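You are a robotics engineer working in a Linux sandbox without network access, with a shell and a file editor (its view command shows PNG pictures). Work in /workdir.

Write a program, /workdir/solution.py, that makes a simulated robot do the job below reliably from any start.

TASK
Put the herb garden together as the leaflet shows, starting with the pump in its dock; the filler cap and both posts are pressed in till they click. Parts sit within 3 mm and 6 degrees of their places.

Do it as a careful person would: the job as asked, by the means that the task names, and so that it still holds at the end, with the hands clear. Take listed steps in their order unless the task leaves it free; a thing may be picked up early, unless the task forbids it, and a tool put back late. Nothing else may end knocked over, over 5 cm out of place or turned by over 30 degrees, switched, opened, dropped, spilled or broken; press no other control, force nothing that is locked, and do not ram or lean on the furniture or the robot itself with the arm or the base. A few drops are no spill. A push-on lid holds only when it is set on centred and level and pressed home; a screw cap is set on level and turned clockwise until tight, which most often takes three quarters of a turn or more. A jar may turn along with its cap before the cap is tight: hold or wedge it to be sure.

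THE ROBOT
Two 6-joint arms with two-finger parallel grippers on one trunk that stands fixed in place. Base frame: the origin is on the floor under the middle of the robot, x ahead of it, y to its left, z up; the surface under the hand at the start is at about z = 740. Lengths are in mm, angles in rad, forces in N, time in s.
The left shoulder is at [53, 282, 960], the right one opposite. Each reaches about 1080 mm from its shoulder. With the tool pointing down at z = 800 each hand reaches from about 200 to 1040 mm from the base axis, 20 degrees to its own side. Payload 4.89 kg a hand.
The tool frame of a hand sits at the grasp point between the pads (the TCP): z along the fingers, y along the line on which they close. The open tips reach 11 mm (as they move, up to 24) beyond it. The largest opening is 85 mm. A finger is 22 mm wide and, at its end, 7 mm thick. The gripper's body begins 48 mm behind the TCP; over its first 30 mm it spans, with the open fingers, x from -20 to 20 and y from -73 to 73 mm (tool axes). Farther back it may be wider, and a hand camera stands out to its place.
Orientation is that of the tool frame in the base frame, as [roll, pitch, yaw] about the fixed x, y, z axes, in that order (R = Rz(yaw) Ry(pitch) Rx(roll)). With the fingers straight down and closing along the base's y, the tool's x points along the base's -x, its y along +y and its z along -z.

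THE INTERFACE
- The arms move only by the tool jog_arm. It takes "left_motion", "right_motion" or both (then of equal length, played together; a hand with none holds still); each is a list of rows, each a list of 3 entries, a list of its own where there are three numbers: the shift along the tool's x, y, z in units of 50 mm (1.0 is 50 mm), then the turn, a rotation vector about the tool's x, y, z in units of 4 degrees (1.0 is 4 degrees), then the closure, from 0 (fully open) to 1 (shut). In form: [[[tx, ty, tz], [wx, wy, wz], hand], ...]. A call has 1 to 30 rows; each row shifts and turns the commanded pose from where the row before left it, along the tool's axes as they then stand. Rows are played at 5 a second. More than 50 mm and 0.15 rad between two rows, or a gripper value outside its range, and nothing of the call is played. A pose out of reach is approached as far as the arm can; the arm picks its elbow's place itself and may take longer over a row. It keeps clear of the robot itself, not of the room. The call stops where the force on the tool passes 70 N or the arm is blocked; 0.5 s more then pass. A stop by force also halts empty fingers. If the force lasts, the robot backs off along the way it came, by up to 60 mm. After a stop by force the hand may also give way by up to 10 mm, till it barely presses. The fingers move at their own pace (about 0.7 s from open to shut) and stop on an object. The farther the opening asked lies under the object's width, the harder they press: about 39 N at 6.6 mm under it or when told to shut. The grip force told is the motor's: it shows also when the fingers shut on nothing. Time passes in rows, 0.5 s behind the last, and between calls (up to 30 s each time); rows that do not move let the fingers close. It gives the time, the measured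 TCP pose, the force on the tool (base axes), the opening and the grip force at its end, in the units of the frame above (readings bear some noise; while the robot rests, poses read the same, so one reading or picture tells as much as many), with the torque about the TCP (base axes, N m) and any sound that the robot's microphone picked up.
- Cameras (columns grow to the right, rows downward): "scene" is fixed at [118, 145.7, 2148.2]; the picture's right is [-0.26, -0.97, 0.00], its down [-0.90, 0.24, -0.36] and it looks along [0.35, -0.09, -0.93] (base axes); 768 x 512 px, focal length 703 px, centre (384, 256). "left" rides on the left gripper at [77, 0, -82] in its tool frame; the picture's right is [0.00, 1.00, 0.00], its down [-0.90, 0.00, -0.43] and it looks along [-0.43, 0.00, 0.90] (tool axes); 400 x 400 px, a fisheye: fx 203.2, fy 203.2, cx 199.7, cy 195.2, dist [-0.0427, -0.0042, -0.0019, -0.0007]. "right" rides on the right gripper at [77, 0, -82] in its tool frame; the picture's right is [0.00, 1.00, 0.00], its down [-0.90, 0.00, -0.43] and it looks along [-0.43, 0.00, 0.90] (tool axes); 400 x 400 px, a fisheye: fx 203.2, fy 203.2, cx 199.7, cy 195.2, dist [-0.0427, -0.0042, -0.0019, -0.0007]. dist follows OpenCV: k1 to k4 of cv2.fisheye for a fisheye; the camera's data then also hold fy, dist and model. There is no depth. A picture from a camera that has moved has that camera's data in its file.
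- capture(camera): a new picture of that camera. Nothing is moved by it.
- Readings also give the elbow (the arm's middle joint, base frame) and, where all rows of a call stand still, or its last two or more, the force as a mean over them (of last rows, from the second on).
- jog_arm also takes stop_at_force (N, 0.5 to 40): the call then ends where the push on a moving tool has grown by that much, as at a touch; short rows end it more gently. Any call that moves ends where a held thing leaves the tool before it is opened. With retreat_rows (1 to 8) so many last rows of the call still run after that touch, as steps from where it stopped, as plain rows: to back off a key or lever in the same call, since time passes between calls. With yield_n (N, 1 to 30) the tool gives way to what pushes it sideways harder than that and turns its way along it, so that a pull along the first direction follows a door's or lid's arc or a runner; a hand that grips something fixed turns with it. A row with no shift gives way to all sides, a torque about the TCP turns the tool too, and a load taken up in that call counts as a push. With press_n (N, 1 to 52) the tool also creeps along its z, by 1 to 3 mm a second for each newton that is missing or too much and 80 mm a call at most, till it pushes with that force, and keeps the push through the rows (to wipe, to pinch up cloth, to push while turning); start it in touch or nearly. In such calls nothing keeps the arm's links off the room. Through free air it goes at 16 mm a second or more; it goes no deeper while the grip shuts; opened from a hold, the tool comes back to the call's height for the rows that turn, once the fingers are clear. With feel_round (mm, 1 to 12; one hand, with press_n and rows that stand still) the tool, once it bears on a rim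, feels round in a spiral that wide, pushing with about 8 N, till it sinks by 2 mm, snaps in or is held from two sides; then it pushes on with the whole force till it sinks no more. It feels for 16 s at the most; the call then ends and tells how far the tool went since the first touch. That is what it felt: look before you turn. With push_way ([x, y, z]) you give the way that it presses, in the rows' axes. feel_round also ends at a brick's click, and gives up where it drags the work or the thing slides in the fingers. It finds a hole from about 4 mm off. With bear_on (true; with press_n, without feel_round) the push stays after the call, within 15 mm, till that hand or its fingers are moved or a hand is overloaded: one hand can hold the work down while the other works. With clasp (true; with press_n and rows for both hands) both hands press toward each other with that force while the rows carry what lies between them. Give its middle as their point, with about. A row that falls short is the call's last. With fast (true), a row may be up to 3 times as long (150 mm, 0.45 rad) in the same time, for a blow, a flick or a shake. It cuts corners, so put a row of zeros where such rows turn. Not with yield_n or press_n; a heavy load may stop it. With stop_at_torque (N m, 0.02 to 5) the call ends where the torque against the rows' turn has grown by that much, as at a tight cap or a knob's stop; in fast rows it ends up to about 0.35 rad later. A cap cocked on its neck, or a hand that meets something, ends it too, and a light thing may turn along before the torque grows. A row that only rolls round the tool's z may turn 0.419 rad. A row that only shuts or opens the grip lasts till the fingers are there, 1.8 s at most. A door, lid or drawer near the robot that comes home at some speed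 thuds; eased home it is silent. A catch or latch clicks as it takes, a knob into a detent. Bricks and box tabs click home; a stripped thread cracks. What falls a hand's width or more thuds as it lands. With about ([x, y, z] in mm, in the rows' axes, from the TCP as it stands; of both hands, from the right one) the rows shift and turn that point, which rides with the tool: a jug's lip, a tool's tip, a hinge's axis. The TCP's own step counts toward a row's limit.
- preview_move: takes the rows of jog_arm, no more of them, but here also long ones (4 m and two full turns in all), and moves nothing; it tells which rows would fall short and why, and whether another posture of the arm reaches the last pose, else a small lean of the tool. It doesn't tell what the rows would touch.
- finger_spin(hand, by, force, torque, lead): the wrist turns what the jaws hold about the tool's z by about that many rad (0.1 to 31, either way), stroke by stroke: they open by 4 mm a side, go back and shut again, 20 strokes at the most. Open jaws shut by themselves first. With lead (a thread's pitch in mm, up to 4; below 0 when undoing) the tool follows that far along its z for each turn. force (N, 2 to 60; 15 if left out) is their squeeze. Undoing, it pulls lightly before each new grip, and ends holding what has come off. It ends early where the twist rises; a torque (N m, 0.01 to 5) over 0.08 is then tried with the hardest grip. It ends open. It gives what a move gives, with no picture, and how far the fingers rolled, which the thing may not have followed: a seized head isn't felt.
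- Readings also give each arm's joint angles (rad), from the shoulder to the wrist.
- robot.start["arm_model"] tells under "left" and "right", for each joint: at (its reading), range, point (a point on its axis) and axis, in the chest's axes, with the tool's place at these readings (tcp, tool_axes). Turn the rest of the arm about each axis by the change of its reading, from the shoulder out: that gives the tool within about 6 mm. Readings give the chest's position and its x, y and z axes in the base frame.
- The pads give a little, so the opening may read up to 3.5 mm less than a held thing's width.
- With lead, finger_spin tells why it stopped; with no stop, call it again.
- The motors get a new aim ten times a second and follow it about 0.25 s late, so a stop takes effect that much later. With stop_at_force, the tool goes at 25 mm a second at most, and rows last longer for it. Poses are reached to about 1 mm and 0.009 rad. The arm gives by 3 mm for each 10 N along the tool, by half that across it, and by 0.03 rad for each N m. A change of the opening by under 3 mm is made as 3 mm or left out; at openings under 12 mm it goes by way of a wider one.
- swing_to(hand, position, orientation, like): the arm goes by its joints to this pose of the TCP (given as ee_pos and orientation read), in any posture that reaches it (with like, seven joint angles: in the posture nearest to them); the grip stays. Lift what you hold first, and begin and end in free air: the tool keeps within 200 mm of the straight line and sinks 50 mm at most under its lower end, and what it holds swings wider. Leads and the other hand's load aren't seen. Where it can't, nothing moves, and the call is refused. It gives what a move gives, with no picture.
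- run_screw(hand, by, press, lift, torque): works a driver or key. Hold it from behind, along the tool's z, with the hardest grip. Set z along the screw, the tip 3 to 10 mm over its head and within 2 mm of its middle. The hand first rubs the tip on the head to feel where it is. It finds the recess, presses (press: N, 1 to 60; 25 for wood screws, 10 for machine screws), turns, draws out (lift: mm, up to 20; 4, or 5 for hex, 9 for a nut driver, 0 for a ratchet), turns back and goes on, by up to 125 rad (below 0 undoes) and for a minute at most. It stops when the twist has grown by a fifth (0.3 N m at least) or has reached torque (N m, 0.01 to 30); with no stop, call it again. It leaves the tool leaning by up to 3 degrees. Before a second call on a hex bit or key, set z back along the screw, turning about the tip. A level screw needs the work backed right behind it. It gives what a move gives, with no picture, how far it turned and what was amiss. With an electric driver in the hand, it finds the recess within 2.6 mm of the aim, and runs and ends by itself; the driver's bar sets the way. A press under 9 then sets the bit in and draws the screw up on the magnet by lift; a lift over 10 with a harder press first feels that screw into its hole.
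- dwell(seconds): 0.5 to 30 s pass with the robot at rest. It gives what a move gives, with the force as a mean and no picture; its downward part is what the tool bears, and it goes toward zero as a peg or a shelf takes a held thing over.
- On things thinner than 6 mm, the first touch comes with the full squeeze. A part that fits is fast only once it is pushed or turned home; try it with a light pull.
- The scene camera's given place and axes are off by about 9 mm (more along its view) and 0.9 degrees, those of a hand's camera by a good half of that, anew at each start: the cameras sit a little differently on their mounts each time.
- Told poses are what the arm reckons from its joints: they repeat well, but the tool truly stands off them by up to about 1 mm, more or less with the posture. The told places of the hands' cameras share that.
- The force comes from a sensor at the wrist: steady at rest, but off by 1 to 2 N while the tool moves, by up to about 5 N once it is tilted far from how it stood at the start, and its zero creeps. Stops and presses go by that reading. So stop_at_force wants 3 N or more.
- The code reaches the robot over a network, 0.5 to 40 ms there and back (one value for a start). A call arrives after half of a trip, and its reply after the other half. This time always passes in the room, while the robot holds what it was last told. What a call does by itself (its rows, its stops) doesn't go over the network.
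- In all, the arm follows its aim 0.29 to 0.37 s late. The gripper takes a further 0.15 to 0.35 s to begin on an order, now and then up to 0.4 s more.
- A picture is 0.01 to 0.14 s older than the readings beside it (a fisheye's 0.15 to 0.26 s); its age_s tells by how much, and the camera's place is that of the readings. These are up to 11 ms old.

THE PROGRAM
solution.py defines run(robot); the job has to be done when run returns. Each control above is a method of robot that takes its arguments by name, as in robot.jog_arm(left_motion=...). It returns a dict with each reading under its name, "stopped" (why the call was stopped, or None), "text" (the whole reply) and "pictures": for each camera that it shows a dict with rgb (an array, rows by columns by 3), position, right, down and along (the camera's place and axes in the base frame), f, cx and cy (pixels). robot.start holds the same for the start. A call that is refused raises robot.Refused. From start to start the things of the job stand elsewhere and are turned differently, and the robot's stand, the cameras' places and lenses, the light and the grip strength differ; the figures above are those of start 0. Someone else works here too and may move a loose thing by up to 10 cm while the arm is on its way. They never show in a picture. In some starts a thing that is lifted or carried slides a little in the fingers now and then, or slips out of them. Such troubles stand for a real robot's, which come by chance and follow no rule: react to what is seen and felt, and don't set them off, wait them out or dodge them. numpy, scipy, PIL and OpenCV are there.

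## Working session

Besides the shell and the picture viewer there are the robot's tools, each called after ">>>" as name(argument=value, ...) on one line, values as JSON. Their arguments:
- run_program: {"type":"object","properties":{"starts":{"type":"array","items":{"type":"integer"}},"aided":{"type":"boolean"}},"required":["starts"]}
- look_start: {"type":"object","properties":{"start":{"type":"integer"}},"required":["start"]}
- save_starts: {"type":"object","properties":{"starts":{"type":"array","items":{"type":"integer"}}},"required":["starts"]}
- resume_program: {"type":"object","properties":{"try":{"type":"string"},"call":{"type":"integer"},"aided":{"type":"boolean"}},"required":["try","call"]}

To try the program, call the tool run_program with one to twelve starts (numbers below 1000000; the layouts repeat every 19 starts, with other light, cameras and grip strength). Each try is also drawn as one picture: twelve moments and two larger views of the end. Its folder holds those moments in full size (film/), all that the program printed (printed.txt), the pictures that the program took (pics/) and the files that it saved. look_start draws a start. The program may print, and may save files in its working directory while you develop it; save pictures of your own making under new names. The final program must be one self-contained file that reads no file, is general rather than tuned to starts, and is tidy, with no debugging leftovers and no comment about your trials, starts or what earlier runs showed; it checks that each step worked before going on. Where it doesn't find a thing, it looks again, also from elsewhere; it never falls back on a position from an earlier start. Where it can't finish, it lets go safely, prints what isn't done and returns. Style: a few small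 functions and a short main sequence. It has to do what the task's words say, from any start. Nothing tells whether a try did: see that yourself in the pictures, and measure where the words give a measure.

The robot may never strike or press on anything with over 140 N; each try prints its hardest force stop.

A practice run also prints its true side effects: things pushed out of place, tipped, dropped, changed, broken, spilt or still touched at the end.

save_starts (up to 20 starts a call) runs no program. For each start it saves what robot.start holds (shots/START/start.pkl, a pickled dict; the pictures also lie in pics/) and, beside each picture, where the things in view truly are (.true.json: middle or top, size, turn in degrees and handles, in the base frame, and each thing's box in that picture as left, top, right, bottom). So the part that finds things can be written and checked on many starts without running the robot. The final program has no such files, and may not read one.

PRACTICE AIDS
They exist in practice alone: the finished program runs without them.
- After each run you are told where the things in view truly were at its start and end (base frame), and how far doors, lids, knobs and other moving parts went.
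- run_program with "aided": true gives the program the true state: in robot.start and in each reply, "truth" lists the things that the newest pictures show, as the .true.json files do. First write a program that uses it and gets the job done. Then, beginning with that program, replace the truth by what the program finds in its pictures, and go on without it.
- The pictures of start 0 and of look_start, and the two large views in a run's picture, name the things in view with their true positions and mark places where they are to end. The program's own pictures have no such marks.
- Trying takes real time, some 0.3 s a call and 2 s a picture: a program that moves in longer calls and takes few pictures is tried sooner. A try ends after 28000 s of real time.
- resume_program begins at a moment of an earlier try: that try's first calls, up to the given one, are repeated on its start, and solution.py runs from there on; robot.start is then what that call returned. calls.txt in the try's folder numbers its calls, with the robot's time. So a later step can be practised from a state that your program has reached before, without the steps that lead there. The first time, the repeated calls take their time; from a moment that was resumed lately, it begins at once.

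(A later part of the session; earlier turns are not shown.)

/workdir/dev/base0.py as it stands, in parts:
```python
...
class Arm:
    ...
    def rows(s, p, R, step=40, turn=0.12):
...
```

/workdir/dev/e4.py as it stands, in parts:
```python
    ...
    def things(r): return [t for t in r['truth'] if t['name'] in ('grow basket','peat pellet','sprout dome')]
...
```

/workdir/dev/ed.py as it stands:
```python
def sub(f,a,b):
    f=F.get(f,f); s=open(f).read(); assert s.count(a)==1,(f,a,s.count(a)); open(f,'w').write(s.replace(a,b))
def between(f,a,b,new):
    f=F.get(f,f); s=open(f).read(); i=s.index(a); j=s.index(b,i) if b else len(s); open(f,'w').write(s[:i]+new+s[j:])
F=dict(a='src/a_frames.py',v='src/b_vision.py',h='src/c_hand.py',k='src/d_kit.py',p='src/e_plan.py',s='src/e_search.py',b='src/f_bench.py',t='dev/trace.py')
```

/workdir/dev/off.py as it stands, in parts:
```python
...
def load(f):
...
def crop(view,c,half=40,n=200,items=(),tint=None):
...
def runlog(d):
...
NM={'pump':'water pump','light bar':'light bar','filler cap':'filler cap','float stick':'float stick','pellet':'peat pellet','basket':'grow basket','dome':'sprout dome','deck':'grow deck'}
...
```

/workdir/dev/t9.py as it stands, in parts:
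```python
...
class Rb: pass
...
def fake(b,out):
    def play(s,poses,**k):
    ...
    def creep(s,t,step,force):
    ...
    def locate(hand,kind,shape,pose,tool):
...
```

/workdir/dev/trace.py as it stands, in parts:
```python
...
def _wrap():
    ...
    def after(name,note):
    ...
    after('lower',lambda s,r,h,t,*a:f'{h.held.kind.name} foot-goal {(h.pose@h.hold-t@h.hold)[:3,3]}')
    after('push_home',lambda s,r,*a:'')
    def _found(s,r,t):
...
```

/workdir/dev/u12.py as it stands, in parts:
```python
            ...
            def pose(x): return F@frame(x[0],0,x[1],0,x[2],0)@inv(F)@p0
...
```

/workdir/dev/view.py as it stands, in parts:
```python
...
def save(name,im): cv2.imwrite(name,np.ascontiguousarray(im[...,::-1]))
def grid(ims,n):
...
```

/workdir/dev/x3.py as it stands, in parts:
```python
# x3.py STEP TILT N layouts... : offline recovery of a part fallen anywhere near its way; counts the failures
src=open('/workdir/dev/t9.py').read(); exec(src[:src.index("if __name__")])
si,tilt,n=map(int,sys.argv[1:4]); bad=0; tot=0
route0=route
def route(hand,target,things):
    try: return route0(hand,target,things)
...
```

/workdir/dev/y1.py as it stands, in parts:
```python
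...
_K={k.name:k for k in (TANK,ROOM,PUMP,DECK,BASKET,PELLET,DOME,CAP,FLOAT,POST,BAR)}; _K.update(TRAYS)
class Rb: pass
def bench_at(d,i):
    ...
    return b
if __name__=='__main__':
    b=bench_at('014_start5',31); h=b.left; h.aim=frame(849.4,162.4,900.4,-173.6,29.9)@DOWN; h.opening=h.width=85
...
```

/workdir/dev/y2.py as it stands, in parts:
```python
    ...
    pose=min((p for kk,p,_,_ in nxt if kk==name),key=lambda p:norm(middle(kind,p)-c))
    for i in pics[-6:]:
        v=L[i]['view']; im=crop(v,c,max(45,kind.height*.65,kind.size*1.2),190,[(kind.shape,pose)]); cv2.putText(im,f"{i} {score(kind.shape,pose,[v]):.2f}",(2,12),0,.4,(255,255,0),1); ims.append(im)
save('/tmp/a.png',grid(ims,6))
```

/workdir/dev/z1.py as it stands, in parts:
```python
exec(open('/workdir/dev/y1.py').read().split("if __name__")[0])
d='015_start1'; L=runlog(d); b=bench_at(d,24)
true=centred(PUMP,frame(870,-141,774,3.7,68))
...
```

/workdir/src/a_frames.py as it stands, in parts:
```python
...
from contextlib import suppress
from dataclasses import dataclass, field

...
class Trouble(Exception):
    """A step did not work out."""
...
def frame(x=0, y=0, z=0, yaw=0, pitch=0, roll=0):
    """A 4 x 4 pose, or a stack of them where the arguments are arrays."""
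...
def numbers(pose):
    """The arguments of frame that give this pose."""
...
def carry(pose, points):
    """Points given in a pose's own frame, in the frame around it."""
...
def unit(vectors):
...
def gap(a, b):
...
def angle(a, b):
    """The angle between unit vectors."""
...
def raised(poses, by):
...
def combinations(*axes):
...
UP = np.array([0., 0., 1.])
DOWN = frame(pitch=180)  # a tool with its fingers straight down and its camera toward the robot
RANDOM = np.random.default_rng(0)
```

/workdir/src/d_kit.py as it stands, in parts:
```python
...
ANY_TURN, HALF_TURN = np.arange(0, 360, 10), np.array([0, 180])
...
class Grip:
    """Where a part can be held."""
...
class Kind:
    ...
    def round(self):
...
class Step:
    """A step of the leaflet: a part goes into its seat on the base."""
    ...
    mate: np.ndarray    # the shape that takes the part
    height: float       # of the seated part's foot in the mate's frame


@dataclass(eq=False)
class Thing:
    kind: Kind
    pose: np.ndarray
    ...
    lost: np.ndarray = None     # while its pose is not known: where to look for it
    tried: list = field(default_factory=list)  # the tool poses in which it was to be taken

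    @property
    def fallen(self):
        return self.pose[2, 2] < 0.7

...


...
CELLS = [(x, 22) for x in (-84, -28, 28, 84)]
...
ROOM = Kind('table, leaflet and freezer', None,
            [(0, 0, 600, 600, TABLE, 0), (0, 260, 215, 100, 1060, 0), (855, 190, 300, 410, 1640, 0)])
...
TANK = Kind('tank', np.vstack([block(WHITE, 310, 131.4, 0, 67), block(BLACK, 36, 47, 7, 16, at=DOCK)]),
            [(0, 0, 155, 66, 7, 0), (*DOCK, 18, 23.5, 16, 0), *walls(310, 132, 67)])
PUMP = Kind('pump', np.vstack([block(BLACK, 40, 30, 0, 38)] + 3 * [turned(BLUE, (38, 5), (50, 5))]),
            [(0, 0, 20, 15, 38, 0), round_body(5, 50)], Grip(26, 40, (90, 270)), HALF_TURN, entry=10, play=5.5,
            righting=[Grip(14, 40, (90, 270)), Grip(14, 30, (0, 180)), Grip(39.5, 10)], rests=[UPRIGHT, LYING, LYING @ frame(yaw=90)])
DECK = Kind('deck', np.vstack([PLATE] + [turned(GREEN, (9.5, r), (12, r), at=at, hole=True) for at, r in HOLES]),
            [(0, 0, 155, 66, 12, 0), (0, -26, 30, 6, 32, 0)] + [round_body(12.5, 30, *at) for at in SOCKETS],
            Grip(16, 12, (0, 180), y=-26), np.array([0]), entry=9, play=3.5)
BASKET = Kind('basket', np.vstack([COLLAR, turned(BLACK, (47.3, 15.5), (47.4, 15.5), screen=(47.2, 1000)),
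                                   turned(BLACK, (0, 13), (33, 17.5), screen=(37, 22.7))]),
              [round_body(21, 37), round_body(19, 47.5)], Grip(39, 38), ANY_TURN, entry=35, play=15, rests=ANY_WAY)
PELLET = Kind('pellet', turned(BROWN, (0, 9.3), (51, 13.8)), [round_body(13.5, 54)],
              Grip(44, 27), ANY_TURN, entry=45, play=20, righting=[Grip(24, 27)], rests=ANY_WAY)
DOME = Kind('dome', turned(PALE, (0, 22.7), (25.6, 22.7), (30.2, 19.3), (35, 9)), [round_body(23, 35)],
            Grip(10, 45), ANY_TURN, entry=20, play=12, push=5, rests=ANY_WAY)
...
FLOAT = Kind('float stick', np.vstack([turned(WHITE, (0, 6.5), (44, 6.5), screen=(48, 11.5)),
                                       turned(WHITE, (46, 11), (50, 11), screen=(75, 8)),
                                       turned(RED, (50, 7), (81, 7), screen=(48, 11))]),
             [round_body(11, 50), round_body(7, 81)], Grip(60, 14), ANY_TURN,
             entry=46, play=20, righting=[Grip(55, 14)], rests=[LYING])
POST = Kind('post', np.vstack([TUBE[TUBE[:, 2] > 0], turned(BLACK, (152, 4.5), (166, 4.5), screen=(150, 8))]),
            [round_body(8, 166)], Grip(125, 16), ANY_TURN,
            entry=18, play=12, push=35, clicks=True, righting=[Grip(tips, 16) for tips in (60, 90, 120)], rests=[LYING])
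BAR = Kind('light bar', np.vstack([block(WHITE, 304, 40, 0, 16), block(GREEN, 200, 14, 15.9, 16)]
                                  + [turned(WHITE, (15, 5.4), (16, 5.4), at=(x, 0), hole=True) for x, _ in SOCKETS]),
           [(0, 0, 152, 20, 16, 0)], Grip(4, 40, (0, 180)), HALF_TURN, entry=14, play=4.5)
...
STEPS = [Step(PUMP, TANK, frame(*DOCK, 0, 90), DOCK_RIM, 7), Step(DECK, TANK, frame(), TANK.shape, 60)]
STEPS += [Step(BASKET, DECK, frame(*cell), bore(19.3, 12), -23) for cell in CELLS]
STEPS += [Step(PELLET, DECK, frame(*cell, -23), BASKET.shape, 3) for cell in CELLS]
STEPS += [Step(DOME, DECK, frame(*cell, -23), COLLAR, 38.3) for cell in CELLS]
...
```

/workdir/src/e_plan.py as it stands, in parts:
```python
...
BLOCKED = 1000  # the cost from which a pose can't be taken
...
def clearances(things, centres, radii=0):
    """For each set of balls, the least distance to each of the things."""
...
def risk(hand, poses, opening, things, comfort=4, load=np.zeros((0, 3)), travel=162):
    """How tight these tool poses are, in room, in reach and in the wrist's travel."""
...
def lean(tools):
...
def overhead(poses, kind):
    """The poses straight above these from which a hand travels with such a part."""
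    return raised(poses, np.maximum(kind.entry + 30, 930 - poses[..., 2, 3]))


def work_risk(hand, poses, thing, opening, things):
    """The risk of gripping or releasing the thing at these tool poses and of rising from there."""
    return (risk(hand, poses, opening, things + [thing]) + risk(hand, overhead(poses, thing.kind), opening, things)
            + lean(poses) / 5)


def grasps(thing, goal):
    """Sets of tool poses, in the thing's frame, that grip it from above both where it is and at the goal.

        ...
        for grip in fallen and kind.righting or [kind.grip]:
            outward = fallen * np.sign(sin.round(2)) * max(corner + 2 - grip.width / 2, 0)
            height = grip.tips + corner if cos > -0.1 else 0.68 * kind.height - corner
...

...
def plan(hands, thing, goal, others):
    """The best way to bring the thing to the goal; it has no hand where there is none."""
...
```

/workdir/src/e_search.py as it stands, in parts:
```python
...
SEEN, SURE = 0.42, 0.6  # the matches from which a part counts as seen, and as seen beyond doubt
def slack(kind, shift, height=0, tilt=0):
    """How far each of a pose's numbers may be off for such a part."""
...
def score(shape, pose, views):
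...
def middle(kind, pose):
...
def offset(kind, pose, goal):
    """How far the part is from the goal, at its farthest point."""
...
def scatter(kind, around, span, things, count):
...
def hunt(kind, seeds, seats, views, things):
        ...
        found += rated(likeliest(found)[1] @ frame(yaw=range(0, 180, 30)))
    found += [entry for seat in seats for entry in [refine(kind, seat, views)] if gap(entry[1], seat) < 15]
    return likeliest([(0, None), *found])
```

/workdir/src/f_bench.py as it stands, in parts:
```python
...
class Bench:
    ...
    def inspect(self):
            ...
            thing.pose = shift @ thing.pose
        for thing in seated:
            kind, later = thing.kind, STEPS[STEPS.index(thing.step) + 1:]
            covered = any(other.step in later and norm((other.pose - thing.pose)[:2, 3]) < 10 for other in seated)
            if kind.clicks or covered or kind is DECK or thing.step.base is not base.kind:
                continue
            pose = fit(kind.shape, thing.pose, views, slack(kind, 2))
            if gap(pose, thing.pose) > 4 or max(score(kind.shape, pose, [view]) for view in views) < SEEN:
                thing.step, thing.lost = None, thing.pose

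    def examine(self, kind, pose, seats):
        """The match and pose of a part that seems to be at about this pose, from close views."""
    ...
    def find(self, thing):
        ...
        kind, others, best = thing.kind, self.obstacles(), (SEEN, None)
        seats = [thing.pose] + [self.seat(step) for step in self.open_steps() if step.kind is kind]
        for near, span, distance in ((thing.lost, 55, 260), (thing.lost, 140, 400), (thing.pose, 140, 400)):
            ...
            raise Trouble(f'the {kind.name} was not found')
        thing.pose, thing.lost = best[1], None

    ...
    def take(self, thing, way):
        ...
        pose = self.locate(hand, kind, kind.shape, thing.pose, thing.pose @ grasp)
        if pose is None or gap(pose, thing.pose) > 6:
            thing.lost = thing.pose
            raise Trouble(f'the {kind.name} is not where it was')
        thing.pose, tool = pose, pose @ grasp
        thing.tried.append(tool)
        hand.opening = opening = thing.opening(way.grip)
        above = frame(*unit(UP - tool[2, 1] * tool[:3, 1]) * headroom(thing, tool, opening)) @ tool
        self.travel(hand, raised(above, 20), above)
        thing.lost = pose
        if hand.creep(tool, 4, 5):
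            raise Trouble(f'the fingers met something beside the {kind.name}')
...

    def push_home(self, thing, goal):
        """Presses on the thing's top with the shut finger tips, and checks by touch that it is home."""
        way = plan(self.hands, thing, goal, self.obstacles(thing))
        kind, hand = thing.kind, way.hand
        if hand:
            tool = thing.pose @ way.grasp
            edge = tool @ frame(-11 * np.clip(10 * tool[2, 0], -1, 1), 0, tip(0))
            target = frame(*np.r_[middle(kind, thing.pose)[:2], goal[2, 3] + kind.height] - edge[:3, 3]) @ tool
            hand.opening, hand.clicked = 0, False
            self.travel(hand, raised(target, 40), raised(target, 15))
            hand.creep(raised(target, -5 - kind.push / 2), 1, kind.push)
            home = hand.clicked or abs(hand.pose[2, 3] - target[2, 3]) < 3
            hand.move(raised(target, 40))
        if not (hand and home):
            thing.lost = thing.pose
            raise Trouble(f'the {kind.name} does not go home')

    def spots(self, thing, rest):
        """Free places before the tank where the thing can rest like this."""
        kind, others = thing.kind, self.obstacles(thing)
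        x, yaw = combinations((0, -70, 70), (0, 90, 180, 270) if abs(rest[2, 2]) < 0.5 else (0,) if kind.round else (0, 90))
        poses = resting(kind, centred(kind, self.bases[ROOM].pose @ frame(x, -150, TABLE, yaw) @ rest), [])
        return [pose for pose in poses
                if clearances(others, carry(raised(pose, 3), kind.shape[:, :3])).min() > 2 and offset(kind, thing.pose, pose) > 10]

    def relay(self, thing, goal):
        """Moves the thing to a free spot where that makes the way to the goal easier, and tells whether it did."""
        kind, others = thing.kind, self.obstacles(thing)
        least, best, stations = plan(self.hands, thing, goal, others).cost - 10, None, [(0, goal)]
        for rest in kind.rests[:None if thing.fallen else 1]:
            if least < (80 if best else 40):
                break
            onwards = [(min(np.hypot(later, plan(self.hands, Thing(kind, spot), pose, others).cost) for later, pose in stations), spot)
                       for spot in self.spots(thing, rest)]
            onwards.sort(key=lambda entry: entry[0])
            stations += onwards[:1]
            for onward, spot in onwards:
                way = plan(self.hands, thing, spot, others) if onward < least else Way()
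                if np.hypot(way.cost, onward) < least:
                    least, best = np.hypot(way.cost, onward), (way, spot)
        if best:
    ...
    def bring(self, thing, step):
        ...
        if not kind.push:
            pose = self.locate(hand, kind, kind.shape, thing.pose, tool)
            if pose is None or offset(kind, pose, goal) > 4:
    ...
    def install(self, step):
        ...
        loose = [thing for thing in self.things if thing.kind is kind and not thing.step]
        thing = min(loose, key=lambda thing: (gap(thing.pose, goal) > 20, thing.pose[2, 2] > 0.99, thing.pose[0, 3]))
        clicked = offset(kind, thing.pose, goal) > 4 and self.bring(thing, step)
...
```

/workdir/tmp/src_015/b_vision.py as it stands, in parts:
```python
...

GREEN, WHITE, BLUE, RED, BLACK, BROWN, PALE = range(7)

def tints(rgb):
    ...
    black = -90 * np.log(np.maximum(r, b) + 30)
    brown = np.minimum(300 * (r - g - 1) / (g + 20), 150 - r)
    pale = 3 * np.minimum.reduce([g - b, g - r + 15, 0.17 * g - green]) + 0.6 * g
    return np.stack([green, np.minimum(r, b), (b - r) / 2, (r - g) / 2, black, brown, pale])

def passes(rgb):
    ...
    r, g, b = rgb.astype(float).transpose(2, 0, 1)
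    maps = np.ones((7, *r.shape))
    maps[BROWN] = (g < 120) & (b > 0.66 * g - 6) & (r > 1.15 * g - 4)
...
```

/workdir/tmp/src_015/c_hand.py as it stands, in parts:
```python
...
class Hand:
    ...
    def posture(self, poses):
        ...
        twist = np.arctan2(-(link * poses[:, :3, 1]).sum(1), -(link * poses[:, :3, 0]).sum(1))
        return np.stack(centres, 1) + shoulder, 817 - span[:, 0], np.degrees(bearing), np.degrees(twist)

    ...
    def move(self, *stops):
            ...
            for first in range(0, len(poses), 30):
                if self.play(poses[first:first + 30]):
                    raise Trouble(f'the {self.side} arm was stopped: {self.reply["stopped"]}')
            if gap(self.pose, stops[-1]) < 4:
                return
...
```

```bash
cd /workdir
python - <<'Q'
s=open('/workdir/dev/y2.py').read().replace("pics[-6:]","pics[-3:]").replace("max(45,kind.height*.65,kind.size*1.2),190","max(55,kind.height*.75,kind.size*1.2),210")
open('/workdir/dev/y2.py','w').write(s)
Q
OMP_NUM_THREADS=1 python dev/y2.py 016_start41:12 016_start42:9 016_start48:10 016_start46:0 016_start46:14 016_start41:5 016_start48:3 016_start48:6
```

```text
(no output)
```

View /tmp/a.png

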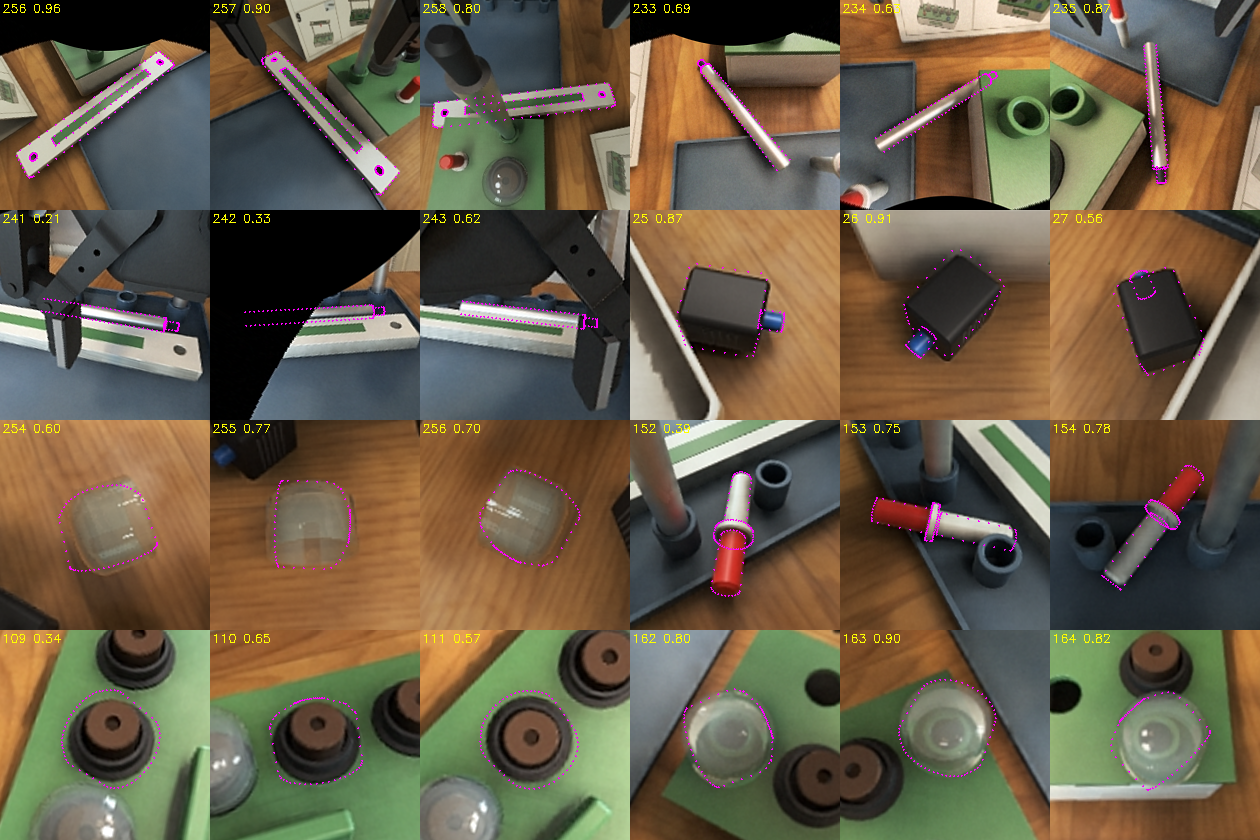

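```bash
cd /workdir
grep -h "did not get\|met something" -B3 runs/016_start46/trace.txt | grep -v "^--\|Looking" | cut -c1-150 | head -28; grep -h "float stick slipped" -B4 runs/016_start41/trace.txt | grep -v "Looking" | cut -c1-260 | head -12
```

```text
  #70 t226 l take/travel/move n10 [716.  117.6 818.8 -43.6 -40.7   6.7] lag[-0.3 -0.7  0.3] w20.0 F[0.5 0.4 0.1]   
  #71 t229 l relay/take/creep n12 [718.1 120.1 782.  -43.6 -40.7   6.7] lag[-0.3 -0.8  0.1] w20.0 F[0.6 0.9 0. ]   
  #72 t230 l relay/take/grip n1 [718.1 120.1 781.9 -43.6 -40.7   6.7] lag[-0.2 -0.6 -0. ] w0.0 F[ 0.3  0.9 -0.3]   
TROUBLE take the fingers did not get the pump
  #97 t321 r take/travel/move n14 [715.1 120.2 817.3 127.3  52.  -12.4] lag[0.  0.2 0.3] w19.6 F[-0.8  0.6  0.6]   
  #98 t324 r relay/take/creep n12 [718.2 123.5 779.3 127.3  52.  -12.4] lag[-0.2 -0.1  0.2] w19.6 F[-0.8  0.7  0.9]   
  #99 t326 r relay/take/grip n1 [718.2 123.5 779.3 127.3  52.  -12.4] lag[-0.2 -0.1  0.1] w0.0 F[-0.8  0.4  0.5]   
TROUBLE take the fingers did not get the pump
LOCATE pump part [768.8  78.3 763.2 110.6] moved [  -0.7    0.1    0.   -35.1    0.5 -325.1] m0.84 true-est [ 1.7  0.9 -1.2] tilt 90 yaw 27.4
  #125 t418 l take/travel/move n7 [726.2 120.5 821.4 -41.4 -24.8  -2.6] lag[-0.  -0.   0.1] w19.6 F[ 1.5  0.8 -0.3]   
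  #126 t420 l relay/take/creep n12 [725.9 118.7 795.6 -41.4 -24.8  -2.6] lag[ 0.8 -0.6 13.6] w19.6 F[ 0.2  0.3 -0.7]  STOP touch 
TROUBLE take the fingers met something beside the pump
  #152 t513 r take/travel/move n9 [721.2 121.7 815.1 136.2  42.3  -2.4] lag[-0.3  0.4 -0.9] w19.6 F[-0.1  0.4  0.7]   
  #153 t516 r relay/take/creep n12 [722.8 121.7 779.4 136.2  42.3  -2.5] lag[ 0.5 -0.5 -0.2] w19.6 F[-0.7  0.5  0.6]   
  #154 t518 r relay/take/grip n1 [722.7 121.8 779.8 136.2  42.3  -2.5] lag[ 0.3 -0.2  0.3] w0.0 F[-1.4  1.5  1.6]   
TROUBLE take the fingers did not get the pump
  #760 t2437 l take/travel/move n9 [694.2  44.6 814.3 -96.2  19.5  -0.4] lag[-0.1 -0.2 -0.4] w55.2 F[ 1.4 -0.5 -0.1]   
  #761 t2441 l bring/take/creep n14 [694.6  44.4 768.9 -96.2  19.5  -0.4] lag[ 0.5 -0.4  0. ] w55.2 F[0.6 0.1 0.3]   
  #762 t2442 l bring/take/grip n1 [694.6  44.3 769.2 -96.2  19.5  -0.3] lag[ 0.3 -0.4  0.3] w31.2 F[0.6 0.  0.8]   
TROUBLE take the fingers did not get the dome
  #859 t2753 r take/travel/move n13 [694.6 -63.5 818.9  80.8  42.8  -8.2] lag[ 0.1  0.3 -0.1] w55.2 F[-0.3  1.2  2.4]   
  #860 t2757 r bring/take/creep n15 [699.8 -64.4 769.6  80.8  42.8  -8.2] lag[ 0.1 -0.3  0.4] w55.2 F[0.1 1.1 2.1]   
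  #861 t2758 r bring/take/grip n1 [699.7 -64.3 769.9  80.8  42.8  -8.2] lag[-0.  -0.1  0.6] w30.0 F[-0.2  1.2  3.1]   
TROUBLE take the fingers did not get the dome
  #548 t1475 l take/travel/move n19 [734.  581.3 808.8  26.2  33.2 -34.4] lag[ 0.4 -0.1  0. ] w31.8 F[-0.9 -0.4  0. ]   
  #549 t1478 l bring/take/creep n11 [745.2 570.2 780.1  26.2  33.2 -34.4] lag[ 0.2 -0.4  0.4] w31.8 F[-0.9 -0.6  0.1]   
  #550 t1479 l bring/take/grip n1 [745.2 570.2 780.2  26.2  33.2 -34.4] lag[ 0.1 -0.3  0.4] w13.6 F[-1.  -0.7  0.2]   
  #551 t1481 l bring/take/move n9 [744.9 570.3 929.7  26.3  33.  -34.2] lag[-0.2 -0.1 -0.3] w0.0 F[-1.3 -0.8 -0.4] HELD [705.5 504.4 898.5] true-est [  72.1   45.1 -151.8] tilt 99 STOP stopped in row 9 (left hand): the held thing left the tool; the commanded p
TROUBLE take the float stick slipped out of the fingers
--
  #578 t1570 l take/travel/move n7 [825.3 601.  799.8  14.5  15.3   3. ] lag[ 0.5 -0.4 -0.1] w31.5 F[-0.8 -0.5  0.3]   
  #579 t1572 l bring/take/creep n9 [824.7 602.2 775.   14.5  15.3   3. ] lag[ 0.2 -0.5  0.1] w31.5 F[-0.7 -0.5  0.4]   
  #580 t1573 l bring/take/grip n1 [824.7 602.1 775.2  14.6  15.6   3.4] lag[ 0.1 -0.5  0.2] w14.0 F[-0.8 -0.6  0.6]   
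  #581 t1575 l bring/take/move n9 [824.5 602.  930.2  14.6  15.4   3.4] lag[-0.1 -0.4  0.2] w0.0 F[-0.7 -0.4 -0.2] HELD [754.6 586.6 902.2] true-est [  84.2    5.  -154.6] tilt 85 STOP stopped in row 8 (left hand): the held thing left the tool; the commanded p
TROUBLE take the float stick slipped out of the fingers
```

```bash
cd /workdir && cat >> dev/y1.py <<'Q'
Q
python - <<'Q'
s=open('/workdir/dev/y1.py').read(); s=s[:s.index("if __name__")]
s+='''def bench_step(d,step,k=0):
    st=[x for x in pickle.load(open(f'/workdir/runs/{d}/states.pkl','rb')) if x['step']==step][k]; rb=Rb(); rb.start=pickle.load(open('/workdir/shots/0/start.pkl','rb')); b=Bench(rb)
    b.things=[Thing(_K[k],p,None if s is None else STEPS[s],lo) for k,p,s,lo in st['things']]; b.bases={t.kind:t for t in b.things if t.kind in(TANK,DECK,ROOM)}
    for h,(a,o,m) in zip(b.hands,st['hands']): h.aim=h.pose=a; h.opening,h.mount=o,m
    b.call=st['call']; return b
'''
open('/workdir/dev/y1.py','w').write(s)
Q
cat > /tmp/q.py <<'Q'
exec(open('/workdir/dev/y1.py').read())
b=bench_step('016_start42',16,1); t=[t for t in b.things if t.kind is POST and t.fallen][0]; o=b.obstacles(t); print(t.pose.round(2))
print('self',plan(b.hands,t,t.pose,o).cost,'goal',plan(b.hands,t,b.seat(STEPS[16]),o).cost)
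for s in b.spots(t,LYING): print(middle(POST,s),s[:3,2],round(plan(b.hands,t,s,o).cost),round(plan(b.hands,Thing(POST,s),b.seat(STEPS[16]),o).cost))
for options,grip,least in grasps(t,t.pose):
    tools=t.pose@options; h=b.left; r=risk(h,tools,26,o+[t]); i=r.argmin()
    if r[i]<1400:
        balls=gripper(26); c=clearances(o+[t],carry(tools[i],balls[:,:3]),balls[:,3]); print(grip.tips,lean(tools[i:i+1]).round(),r[i].round(),(o+[t])[c.argmin()].kind.name,c.min().round(1),h.posture(tools[i:i+1])[1].round())
Q
OMP_NUM_THREADS=1 python /tmp/q.py | head -50
```

```text
[[  0.48   0.66   0.57 804.97]
 [  0.45   0.37  -0.81 138.58]
 [ -0.75   0.65  -0.12 764.61]
 [  0.     0.     0.     1.  ]]
self 1000 goal 1000
[ 646.59 -115.52  748.  ] [ 0. -1.  0.] 1000 42
[646.43 -45.52 748.  ] [ 0. -1.  0.] 1000 39
[ 646.75 -185.52  748.  ] [ 0. -1.  0.] 1000 50
[ 646.59 -115.52  748.  ] [-0.  1.  0.] 1000 37
[646.43 -45.52 748.  ] [-0.  1.  0.] 1000 39
[ 646.75 -185.52  748.  ] [-0.  1.  0.] 1000 37
[ 646.59 -115.52  748.  ] [-1. -0.  0.] 1000 41
[646.43 -45.52 748.  ] [-1. -0.  0.] 1000 41
[ 646.75 -185.52  748.  ] [-1. -0.  0.] 1000 41
60 [12.] 1099.0 tank 4.8 [18.]
60 [12.] 1100.0 tank 4.8 [18.]
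60 [44.] 1299.0 table, leaflet and freezer -1.4 [45.]
90 [44.] 1299.0 table, leaflet and freezer -1.4 [45.]
120 [44.] 1299.0 table, leaflet and freezer -1.4 [45.]
60 [48.] 1304.0 table, leaflet and freezer -1.4 [86.]
90 [48.] 1304.0 table, leaflet and freezer -1.4 [86.]
120 [48.] 1304.0 table, leaflet and freezer -1.4 [86.]
60 [42.] 1347.0 tank -2.0 [105.]
90 [42.] 1347.0 tank -2.0 [105.]
120 [42.] 1347.0 tank -2.0 [105.]
60 [50.] 1319.0 tank -1.6 [136.]
90 [50.] 1319.0 tank -1.6 [136.]
120 [50.] 1319.0 tank -1.6 [136.]
60 [50.] 1313.0 tank -1.6 [136.]
90 [50.] 1313.0 tank -1.6 [136.]
120 [50.] 1313.0 tank -1.6 [136.]
60 [58.] 1312.0 tank -1.5 [155.]
90 [58.] 1312.0 tank -1.5 [155.]
120 [58.] 1312.0 tank -1.5 [155.]
```

```bash
cd /workdir && rm -rf tmp/src_016 && cp -r src tmp/src_016 && python - <<'Q'
exec(open('dev/ed.py').read())
sub('a','import dataclass, field','import dataclass, field, replace')
# seeing
sub('v','BLACK, BROWN, PALE = range(7)','BLACK, WARM, BROWN, PALE = range(8)')
sub('v','''    brown = np.minimum(300 * (r - g - 1) / (g + 20), 150 - r)
''','''    warm = 300 * (r - g - 1) / (g + 20)
''')
sub('v','black, brown, pale])','black, warm, np.minimum(warm, 150 - r), pale])')
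sub('v','np.ones((7, *r.shape))','np.ones((8, *r.shape))')
# hand
sub('h','''        return np.stack(centres, 1) + shoulder, 817 - span[:, 0], np''','''        spare = np.minimum(817 - span[:, 0], norm(wrist[:, :2], axis=1) - 270)
        return np.stack(centres, 1) + shoulder, spare, np''')
sub('h','''                if self.play(poses[first:first + 30]):
                    raise Trouble(f'the {self.side} arm was stopped: {self.reply["stopped"]}')
''','''                rows = poses[first:first + 30]
                if self.play(rows) or gap(self.pose, rows[-1]) > 20:
                    raise Trouble(f'the {self.side} arm did not get through: {self.reply["stopped"]}')
''')
# kit
sub('k','''    height: float       # of the seated part's foot in the mate's frame
''','''    height: float       # of the seated part's foot in the mate's frame
    looks: Kind = None  # the part as it shows in its seat

    def __post_init__(self):
        self.looks = self.looks or self.kind
''')
sub('k','''    tried: list = field(default_factory=list)  # the tool poses in which it was to be taken
''','''    examined: bool = False      # whether it has just been seen closely from all sides
    stuck: int = 0              # how often there was no way to take it
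    tried: list = field(default_factory=list)  # the tool poses in which it was to be taken
''')
sub('k','''STEPS += [Step(PELLET, DECK, frame(*cell, -23), BASKET.shape, 3) for cell in CELLS]''','''STEPS += [Step(PELLET, DECK, frame(*cell, -23), BASKET.shape, 3, replace(PELLET, shape=turned(WARM, (45, 13.3), (51, 13.8))))
          for cell in CELLS]''')
sub('k','''                                       turned(WHITE, (46, 11), (50, 11), screen=(75, 8)),
                                       turned(RED, (50, 7), (81, 7), screen=(48, 11))]),''','''                                       turned(WHITE, (46, 11), (50, 11), screen=(75, 8))]
                                      + 3 * [turned(RED, (50, 7), (81, 7), screen=(48, 11))]),''')
sub('k','righting=[Grip(55, 14)]','righting=[Grip(55, 14), Grip(18, 13)]')
sub('k','(60, 90, 120)','(20, 45, 70, 95, 120)')
sub('k','Grip(39.5, 10)','Grip(39.2, 10)')
# planning
sub('p','max(corner + 2 - grip.width / 2, 0)','max(corner + 2.5 - min(kind.grip.width, 32) / 2, 0)')
sub('p','930 - poses','880 - poses')
sub('p','''def work_risk(''','''def withdrawn(poses, by):
    """The poses that far up along the way that leads out from between the fingers."""
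    way = by * unit(UP - poses[..., 2:3, 1] * poses[..., :3, 1])
    return frame(*way.T) @ poses


def work_risk(''')
sub('p','''    return (risk(hand, poses, opening, things + [thing]) + risk(hand, overhead(poses, thing.kind), opening, things)
            + lean(poses) / 5)''','''    above = risk(hand, overhead(poses, thing.kind), opening, things)
    if thing.fallen:
        above = np.maximum(above, risk(hand, withdrawn(poses, 45), opening, things))
    return risk(hand, poses, opening, things + [thing]) + above + lean(poses) / 5''')
between('p','def route(',None,'''def detour(pose, size):
    """A random pose about that much nearer to the robot and, as often as not, upright."""
    x, y, z, yaw, pitch, roll = numbers(pose @ DOWN)
    back, aside, turn = RANDOM.normal(size=3) * size
    tilt = RANDOM.random() < 0.5 or not size
    return frame(x - abs(back), y + 0.7 * aside, z, yaw + turn / 8, pitch * tilt, roll * tilt) @ DOWN


def route(hand, target, things):
    """Two poses through which the hand and its load get to the target over whatever is in the way."""
    load = np.zeros((0, 3))
    if hand.held:
        points = hand.held.kind.shape[::8, :3]
        load = carry(hand.hold, np.vstack([points, points * (1, 1, 0)]))
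    level, least, best = max(hand.aim[2, 3], target[2, 3]), np.inf, None
    trials = [(0, extra) for extra in (0, 25, 50, 75, 110, 150)] + [(size, RANDOM.uniform(0, 180)) for size in range(20, 300)]
    for size, extra in trials:
        if least < max(0.03 * extra, size / 2):
            break
        stops = [raised(detour(end, size), level + extra - end[2, 3]) for end in (hand.aim, target)]
        path = np.array([hand.aim] + hand.path(stops + [target], 15))
        risks = risk(hand, path, max(hand.width, hand.opening), things, 10, load, 178)
        cost = (risks.mean() + risks[3:-3].max(initial=0)) / 2 + 0.03 * (size + extra)
        if cost < least and risks.max() < max(BLOCKED, risks[0] + 50):
            least, best = cost, stops
    if best is None:
        raise Trouble(f'the {hand.side} hand has no free way')
    return best


def touch(hands, points, things):
    """The cost, hand and tool poses with which shut finger tips rest on each of the points in turn."""
    yaw, pitch = combinations(range(0, 360, 15), range(-60, 61, 15))
    tools = frame(yaw=yaw, pitch=pitch) @ DOWN
    tools = tools @ frame(11 * np.clip(10 * tools[:, 2, 0], -1, 1), 0, -tip(0))
    poses = frame(*np.transpose(points))[:, None] @ tools
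    costs = np.array([sum(risk(hand, stop, 0, things) for stop in [*poses, raised(poses[0], 40)]) + lean(tools) / 5 for hand in hands])
    which, best = np.unravel_index(costs.argmin(), costs.shape)
    return costs.min(), hands[which], poses[:, best]
''')
# searching
sub('s','''    found += [entry for seat in seats for entry in [refine(kind, seat, views)] if gap(entry[1], seat) < 15]''','''    found += [entry for looks, seat in seats for entry in [refine(looks, seat, views)] if offset(kind, entry[1], seat) < 16]''')
# bench
between('b','''        for thing in seated:
            kind, later''','    def examine(','''        for thing in seated:
            if thing.kind in (PUMP, DOME) and thing.step.base is base.kind:  # the other parts sit too deep to be knocked out
                shape = thing.kind.shape
                pose = fit(shape, thing.pose, views, slack(thing.kind, 2))
                if gap(pose, thing.pose) > 4 or max(score(shape, pose, [view]) for view in views) < SEEN:
                    thing.step, thing.lost = None, thing.pose

''')
sub('b','seats = [thing.pose] + [self.seat(step) for step','seats = [(kind, thing.pose)] + [(step.looks, self.seat(step)) for step')
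sub('b','thing.pose, thing.lost = best[1], None','thing.pose, thing.lost, thing.examined = best[1], None, True')
sub('b','''        if pose is None or gap(pose, thing.pose) > 6:
            thing.lost = thing.pose
            raise Trouble(f'the {kind.name} is not where it was')
        thing.pose, tool = pose, pose @ grasp
        thing.tried.append(tool)
''','''        if pose is not None and gap(pose, thing.pose) < 6:
            thing.pose = pose
        elif not thing.examined:
            thing.lost = thing.pose
            raise Trouble(f'the {kind.name} is not where it was')
        tool = thing.pose @ grasp
        thing.tried.append(tool)
''')
sub('b','''frame(*unit(UP - tool[2, 1] * tool[:3, 1]) * headroom(thing, tool, opening)) @ tool''','withdrawn(tool, headroom(thing, tool, opening))')
sub('b','        thing.lost = pose\n','        thing.lost, thing.examined = thing.pose, False\n')
between('b','    def push_home(','    def spots(','''    def push_home(self, thing, goal):
        """Presses on the thing's top with the shut finger tips, and checks by touch that it is home."""
        kind = thing.kind
        top = np.r_[middle(kind, thing.pose)[:2], goal[2, 3] + kind.height]
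        cost, hand, (target,) = touch(self.hands, [top], self.obstacles(thing))
        if cost < BLOCKED:
            hand.opening, hand.clicked = 0, False
            self.travel(hand, raised(target, 40), raised(target, 15))
            hand.creep(raised(target, -5 - kind.push / 2), 1, kind.push)
            home = hand.clicked or abs(hand.pose[2, 3] - target[2, 3]) < 3
            hand.move(raised(target, 40))
        if cost >= BLOCKED or not home:
            thing.lost = thing.pose
            raise Trouble(f'the {kind.name} does not go home')

    def drags(self, thing):
        """Ways to drag the thing, or a flat part next to it, with the finger tips: the part, its new pose and the finger tips' way."""
        outline = carry(thing.pose, thing.kind.shape[:, :3])
        beside_it = [other for other in self.obstacles(thing) if other.kind is BAR and clearances([other], outline) < 25]
        for part in [thing] * (thing.fallen or not thing.kind.round) + beside_it:
            kind, others = part.kind, self.obstacles(part)
            points = carry(raised(part.pose, 4), kind.shape[:, :3])
            axis = part.pose[:3, 2 if part.fallen else 0]
            for turn, length in zip(*combinations(HALF_TURN if kind.round else range(0, 360, 45), (30, 60, 100))):
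                shift = frame(yaw=turn)[:3, :3] @ unit(axis * (1, 1, 0)) * length
                room = clearances(others, points + np.linspace(0, shift, 8)[:, None])
                if (room >= room[0].clip(None, 1) - 1).all():
                    top = middle(kind, part.pose) + UP * (points[:, 2].max() - 4 - middle(kind, part.pose)[2]) * 0.8
                    yield part, frame(*shift) @ part.pose, [top, top + shift]

    def free(self, thing):
        """Makes room about a thing that can't be gripped, and tells whether there was a way to."""
        least, best = BLOCKED, None
        for part, pose, points in self.drags(thing):
            cost, hand, tools = touch(self.hands, points, self.obstacles(part, thing))
            if cost < least:
                others = self.obstacles(part, thing) + [Thing(part.kind, pose)] * (part is not thing)
                moved = Thing(thing.kind, pose if part is thing else thing.pose)
                cost += plan(self.hands, moved, moved.pose, others).cost + gap(pose, part.pose) / 5
                if cost < least:
                    least, best = cost, (part, pose, hand, tools)
        if best:
            part, pose, hand, (start, end) = best
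            hand.opening = 0
            self.travel(hand, raised(start, 50), raised(start, 25))
            thing.lost, part.lost = thing.pose, pose
            if hand.creep(raised(start, -15), 1.5, 4):
                hand.play(hand.path([end @ inv(start) @ hand.aim], 4), press_n=4, push_way=list(-hand.aim[2, :3]))
            hand.aim = hand.pose
            hand.move(raised(hand.aim, 50))
        return bool(best)

''')
sub('b','''            thing.lost = thing.pose
            raise Trouble(f'no hand can bring the {kind.name} to its seat')''','''            thing.stuck += 1
            if not self.free(thing):
                thing.lost = thing.pose
            raise Trouble(f'no hand could bring the {kind.name} to its seat')''')
sub('b','self.locate(hand, kind, kind.shape, thing.pose, tool)','self.locate(hand, step.looks, step.looks.shape, thing.pose, tool)')
sub('b','(gap(thing.pose, goal) > 20, thing.pose[2, 2] > 0.99,','(gap(thing.pose, goal) > 20, thing.stuck, thing.pose[2, 2] > 0.99,')
sub('t',"    after('push_home',lambda s,r,*a:'')","    after('push_home',lambda s,r,*a:''); after('free',lambda s,r,*a:r)")
Q
cat > /tmp/q.py <<'Q'
src=open('/workdir/dev/t9.py').read(); exec(src[:src.index("if __name__")]); exec(open('/workdir/dev/y1.py').read().split('\n',1)[1])
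for d,si in (('016_start42',16),('016_start48',16),('016_start41',18),('015_start1',0),('016_start46',0)):
    b=bench_step(d,si,2 if si==18 else 1); out=[]; fake(b,out); t0=time.time(); print(d,b.call)
    for k in range(3):
        try: b.install(STEPS[si]); break
        except Trouble as e:
            out.append(f' !!{e} ')
            for t in b.things:
                if t.lost is not None: out.append(f'{t.kind.name} by {(t.lost-t.pose)[:3,3].round()} '); t.pose,t.lost=t.lost,None
    print('  ',''.join(out),round(time.time()-t0))
Q
export OMP_NUM_THREADS=1; python /tmp/q.py & python dev/t9.py 3 12 2 | cut -c1-420; wait
```

```text
3 745,86:  pu:l0/26  de:l0/16  ba:(21°125)r20/24  ba:r10/22  ba:r0/21  ba:r0/19  pe:r20/31  pe:r10/29  pe:r10/29  pe:r0/27  do:r20/29  do:r20/32  do:r30/40  do:r20/29  fi:l0/20  fl:l10/18  po:l10/17  po:l0/12  li:l20/35  11
12 845,-114:  pu:l0/14 r0/38  de:l30/30  ba:r10/22  ba:r10/22  ba:r0/21  ba:r10/21  pe:r10/30  pe:r10/29  pe:r10/28  pe:r10/28  do:r10/27  do:r20/32  do:r20/36  do:r10/26  fi:l30/31  fl:l10/17  po:(41°205)l60/42  po:l20/22  li:l20/40 r20/32  15
2 895,-64:  pu:l0/14 r0/44  de:l30/35  ba:r30/28  ba:r20/27  ba:r20/28  ba:r20/27  pe:r30/36  pe:r20/34  pe:r20/33  pe:r20/32  do:r30/34  do:r20/36  do:r20/36  do:r20/32  fi:l30/32  fl:l10/18  po:(29°145)l60/44  po:l20/26  li:l10/38 r60/51  21
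016_start42 725
   l90w16/31 l60w16/38  34
016_start48 769Traceback (most recent call last):
  File "/tmp/q.py", line 5, in <module>
    try: b.install(STEPS[si]); break
         ~~~~~~~~~^^^^^^^^^^^
  File "/workdir/src/f_bench.py", line 343, in install
    clicked = offset(kind, thing.pose, goal) > 4 and self.bring(thing, step)
                                                     ~~~~~~~~~~^^^^^^^^^^^^^
  File "/workdir/src/f_bench.py", line 320, in bring
    if not self.free(thing):
           ~~~~~~~~~^^^^^^^
  File "/workdir/src/f_bench.py", line 259, in free
    for part, pose, points in self.drags(thing):
                              ~~~~~~~~~~^^^^^^^
  File "/workdir/src/f_bench.py", line 245, in drags
    for part in [thing] * (thing.fallen or not thing.kind.round) + beside_it:
                ~~~~~~~~^~~~~~~~~~~~~~~~~~~~~~~~~~~~~~~~~~~~~~~~
TypeError: can't multiply sequence by non-int of type 'numpy.bool'
```

```bash
cd /workdir && python - <<'Q'
exec(open('dev/ed.py').read())
sub('k','return self.pose[2, 2] < 0.7','return bool(self.pose[2, 2] < 0.7)')
sub('b','            hand.aim = hand.pose\n','')
Q
cat > dev/z2.py <<'Q'
# z2.py [kind] : repeats the logged finds of fallen or far-moved parts offline (wide stages only) and says whether the true place is among the hits
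exec(open('/workdir/dev/y1.py').read())
import re
want=sys.argv[1].split(','); 
for d in sys.argv[2:]:
    L=runlog(d); i=0
    while i<len(L):
        l=L[i]
        if not l['name'].startswith(('find/look_around','examine/look_around')): i+=1; continue
        ids=[j for j in range(i,min(i+3,len(L))) if L[j]['name']==l['name']]; i+=len(ids)
        lost=[(k,p,lo) for k,p,s,lo in l['things'] if lo is not None]
        if not lost or len(ids)<3 or lost[0][0][:4] not in want: continue
        k,p,lo=lost[0]; kind=_K[k]; close=l['name'].startswith('examine'); b=bench_at(d,ids[0]); vs=[L[j]['view'] for j in ids]
        if close: near=b.things.pop().pose
        known=[middle(kind,t.pose) for t in b.obstacles() if t.kind is kind]
        T=[t for j in ids for t in L[j]['truth'] or [] if t['name']==NM.get(k) and all(norm(np.array(t['centre'])-c)>8 for c in known)]
        if not T: continue
        t=T[0]; c=np.array(t['centre'])
        if t['tilt']<10 and norm(c-middle(kind,p))<20: continue
        if close and norm(middle(kind,near)-c)>25: continue
        dist=np.mean([norm(v.camera()[:3,3]-c) for v in vs]); span=55 if dist<330 else 140; o=b.obstacles(); t0=time.time()
        seeds=np.vstack([[near],scatter(kind,near,6,o,6000)]) if close else scatter(kind,lo,span,o,60000)
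        val,q=hunt(kind,seeds,[],vs,o)
        print(d[-7:],ids[0],k[:6],'close' if close else f'wide{span} off{norm((c-middle(kind,lo))[:2]):.0f}',c,t['tilt'],'->',round(val,2),'none' if q is None else f'err {norm(middle(kind,q)-c):.0f} tilt {angle(q[:3,2],UP):.0f} az {np.degrees(np.arctan2(q[1,2],q[0,2])):.0f}',round(time.time()-t0),flush=True)
Q
export OMP_NUM_THREADS=1; sed -i "s/(('016_start42',16),/(/" /tmp/q.py; python /tmp/q.py & python dev/z2.py dome 016_start46 016_start48 016_start41 016_start38; wait
```

```text
start46 201 dome wide55 off114 [ 610. -484.  757.] 180 -> 0.38 err 1 tilt 179 az 119 10
start46 207 dome wide140 off114 [ 610. -484.  757.] 180 -> 0 none 10
start46 210 dome close [ 610. -484.  757.] 180 -> 0.58 err 1 tilt 179 az 126 5
start46 217 dome wide55 off4 [ 610. -484.  757.] 180 -> 0.42 err 9 tilt 96 az 60 10
start46 223 dome wide140 off4 [ 610. -484.  757.] 180 -> 0 none 10
start46 226 dome wide140 off4 [ 610. -484.  757.] 180 -> 0 none 10
start46 232 dome wide55 off4 [ 610. -484.  757.] 180 -> 0.33 err 154 tilt 109 az 90 10
start46 235 dome close [ 610. -484.  757.] 180 -> 0.51 err 1 tilt 179 az 129 5
start46 238 dome wide140 off4 [ 610. -484.  757.] 180 -> 0 none 9
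start46 244 dome wide140 off4 [ 610. -484.  757.] 180 -> 0.08 err 23 tilt 68 az -92 10
start46 247 dome close [ 610. -484.  757.] 180 -> 0.59 err 1 tilt 179 az 106 6
start46 251 dome wide55 off1 [695.  58. 762.] 90 -> 0.65 err 9 tilt 87 az 89 11
start46 254 dome close [695.  58. 762.] 90 -> 0.66 err 4 tilt 86 az -96 6
start46 269 dome wide55 off131 [ 758. -243.  766.] 90 -> 0.67 err 8 tilt 100 az -56 11
start46 272 dome close [ 758. -243.  766.] 90 -> 0.86 err 1 tilt 92 az 38 6
start46 276 dome wide55 off2 [694. -81. 762.] 90 -> 0.56 err 204 tilt 105 az 114 10
start46 279 dome close [694. -81. 762.] 90 -> 0.62 err 3 tilt 98 az -178 6
start46 282 dome wide140 off2 [694. -81. 762.] 90 -> 0.47 err 6 tilt 94 az -90 11
start46 285 dome close [694. -81. 762.] 90 -> 0.59 err 7 tilt 100 az -82 6
start46 293 dome wide55 off7 [706. -82. 762.] 90 -> 0.63 err 4 tilt 90 az 90 11
start46 296 dome close [706. -82. 762.] 90 -> 0.62 err 2 tilt 95 az -176 6
016_start48 769
    !!no hand could bring the post to its seat post by [0. 0. 0.] l40/32  45
016_start41 845
    !!no hand could bring the light bar to its seat light bar by [-9. 59.  0.] l0/16  3
015_start1 83
    !!no hand could bring the pump to its seat pump by [-6. 29.  0.] r90w40/27 (30°145)l50w10/51  135
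016_start46 67
   l60w10/35 r0/38  7
start48 94 dome wide55 off83 [ 871. -148.  830.] 0 -> 0.61 err 17 tilt 90 az 157 11
start48 100 dome wide140 off83 [ 871. -148.  830.] 0 -> 0.48 err 12 tilt 107 az 159 9
start48 106 dome wide140 off83 [ 871. -148.  830.] 0 -> 0.54 err 149 tilt 110 az 111 9
start48 115 dome wide55 off107 [ 871. -148.  830.] 0 -> 0.5 err 18 tilt 84 az 90 11
start48 118 dome close [ 871. -148.  830.] 0 -> 0 none 6
start48 121 dome wide140 off107 [ 871. -148.  830.] 0 -> 0.61 err 20 tilt 86 az 172 9
start48 127 dome wide140 off107 [ 871. -148.  830.] 0 -> 0.52 err 14 tilt 102 az 122 10
start48 130 dome close [ 871. -148.  830.] 0 -> 0 none 6
start48 136 dome wide55 off107 [ 871. -148.  830.] 0 -> 0.2 err 41 tilt 98 az -78 10
start48 142 dome wide140 off107 [ 871. -148.  830.] 0 -> 0.62 err 19 tilt 85 az 177 9
start48 148 dome wide140 off107 [ 871. -148.  830.] 0 -> 0.48 err 11 tilt 109 az 171 10
start48 151 dome close [ 871. -148.  830.] 0 -> 0 none 6
start38 98 dome wide55 off26 [ 595. -450.  761.] 0 -> 0.78 err 2 tilt 0 az 0 11
start38 101 dome close [ 595. -450.  761.] 0 -> 0.93 err 2 tilt 0 az 0 6
start38 129 dome wide55 off7 [773.  19. 838.] 15 -> 0.61 err 8 tilt 73 az -83 10
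start38 132 dome close [773.  19. 838.] 15 -> 0.61 err 6 tilt 53 az -87 6
```

```bash
cd /workdir && cat > /tmp/q.py <<'Q'
exec(open('/workdir/dev/off.py').read())
L=runlog('016_start46'); rows=[[],[],[]]
for i,c in ((247,(610,-484,757)),(248,(610,-484,757)),(254,(695,58,762)),(255,(695,58,762)),(256,(695,58,762)),(272,(758,-243,766))):
    v=L[i]['view']; a=crop(v,c,40,200); rows[0].append(a); rows[1].append(crop(v,c,40,200,[],(PALE,.8,140)))
    g=passes(a)[PALE]; rows[2].append((a*(0.35+0.65*g[...,None])).astype(np.uint8))
    if i in(247,254): print(a[100,10:200:15].tolist())
save('/tmp/a.png',grid(sum(rows,[]),6))
Q
OMP_NUM_THREADS=1 python /tmp/q.py
```

```text
[[162, 108, 66], [165, 109, 65], [167, 133, 99], [161, 124, 93], [153, 133, 109], [157, 137, 112], [165, 142, 117], [155, 134, 112], [207, 196, 170], [185, 171, 144], [199, 185, 156], [220, 197, 169], [215, 192, 162]]
[[131, 89, 55], [143, 99, 62], [153, 107, 69], [131, 90, 57], [116, 99, 78], [120, 114, 95], [134, 126, 106], [137, 128, 106], [141, 126, 102], [150, 123, 93], [151, 119, 87], [164, 114, 73], [161, 111, 72]]
```

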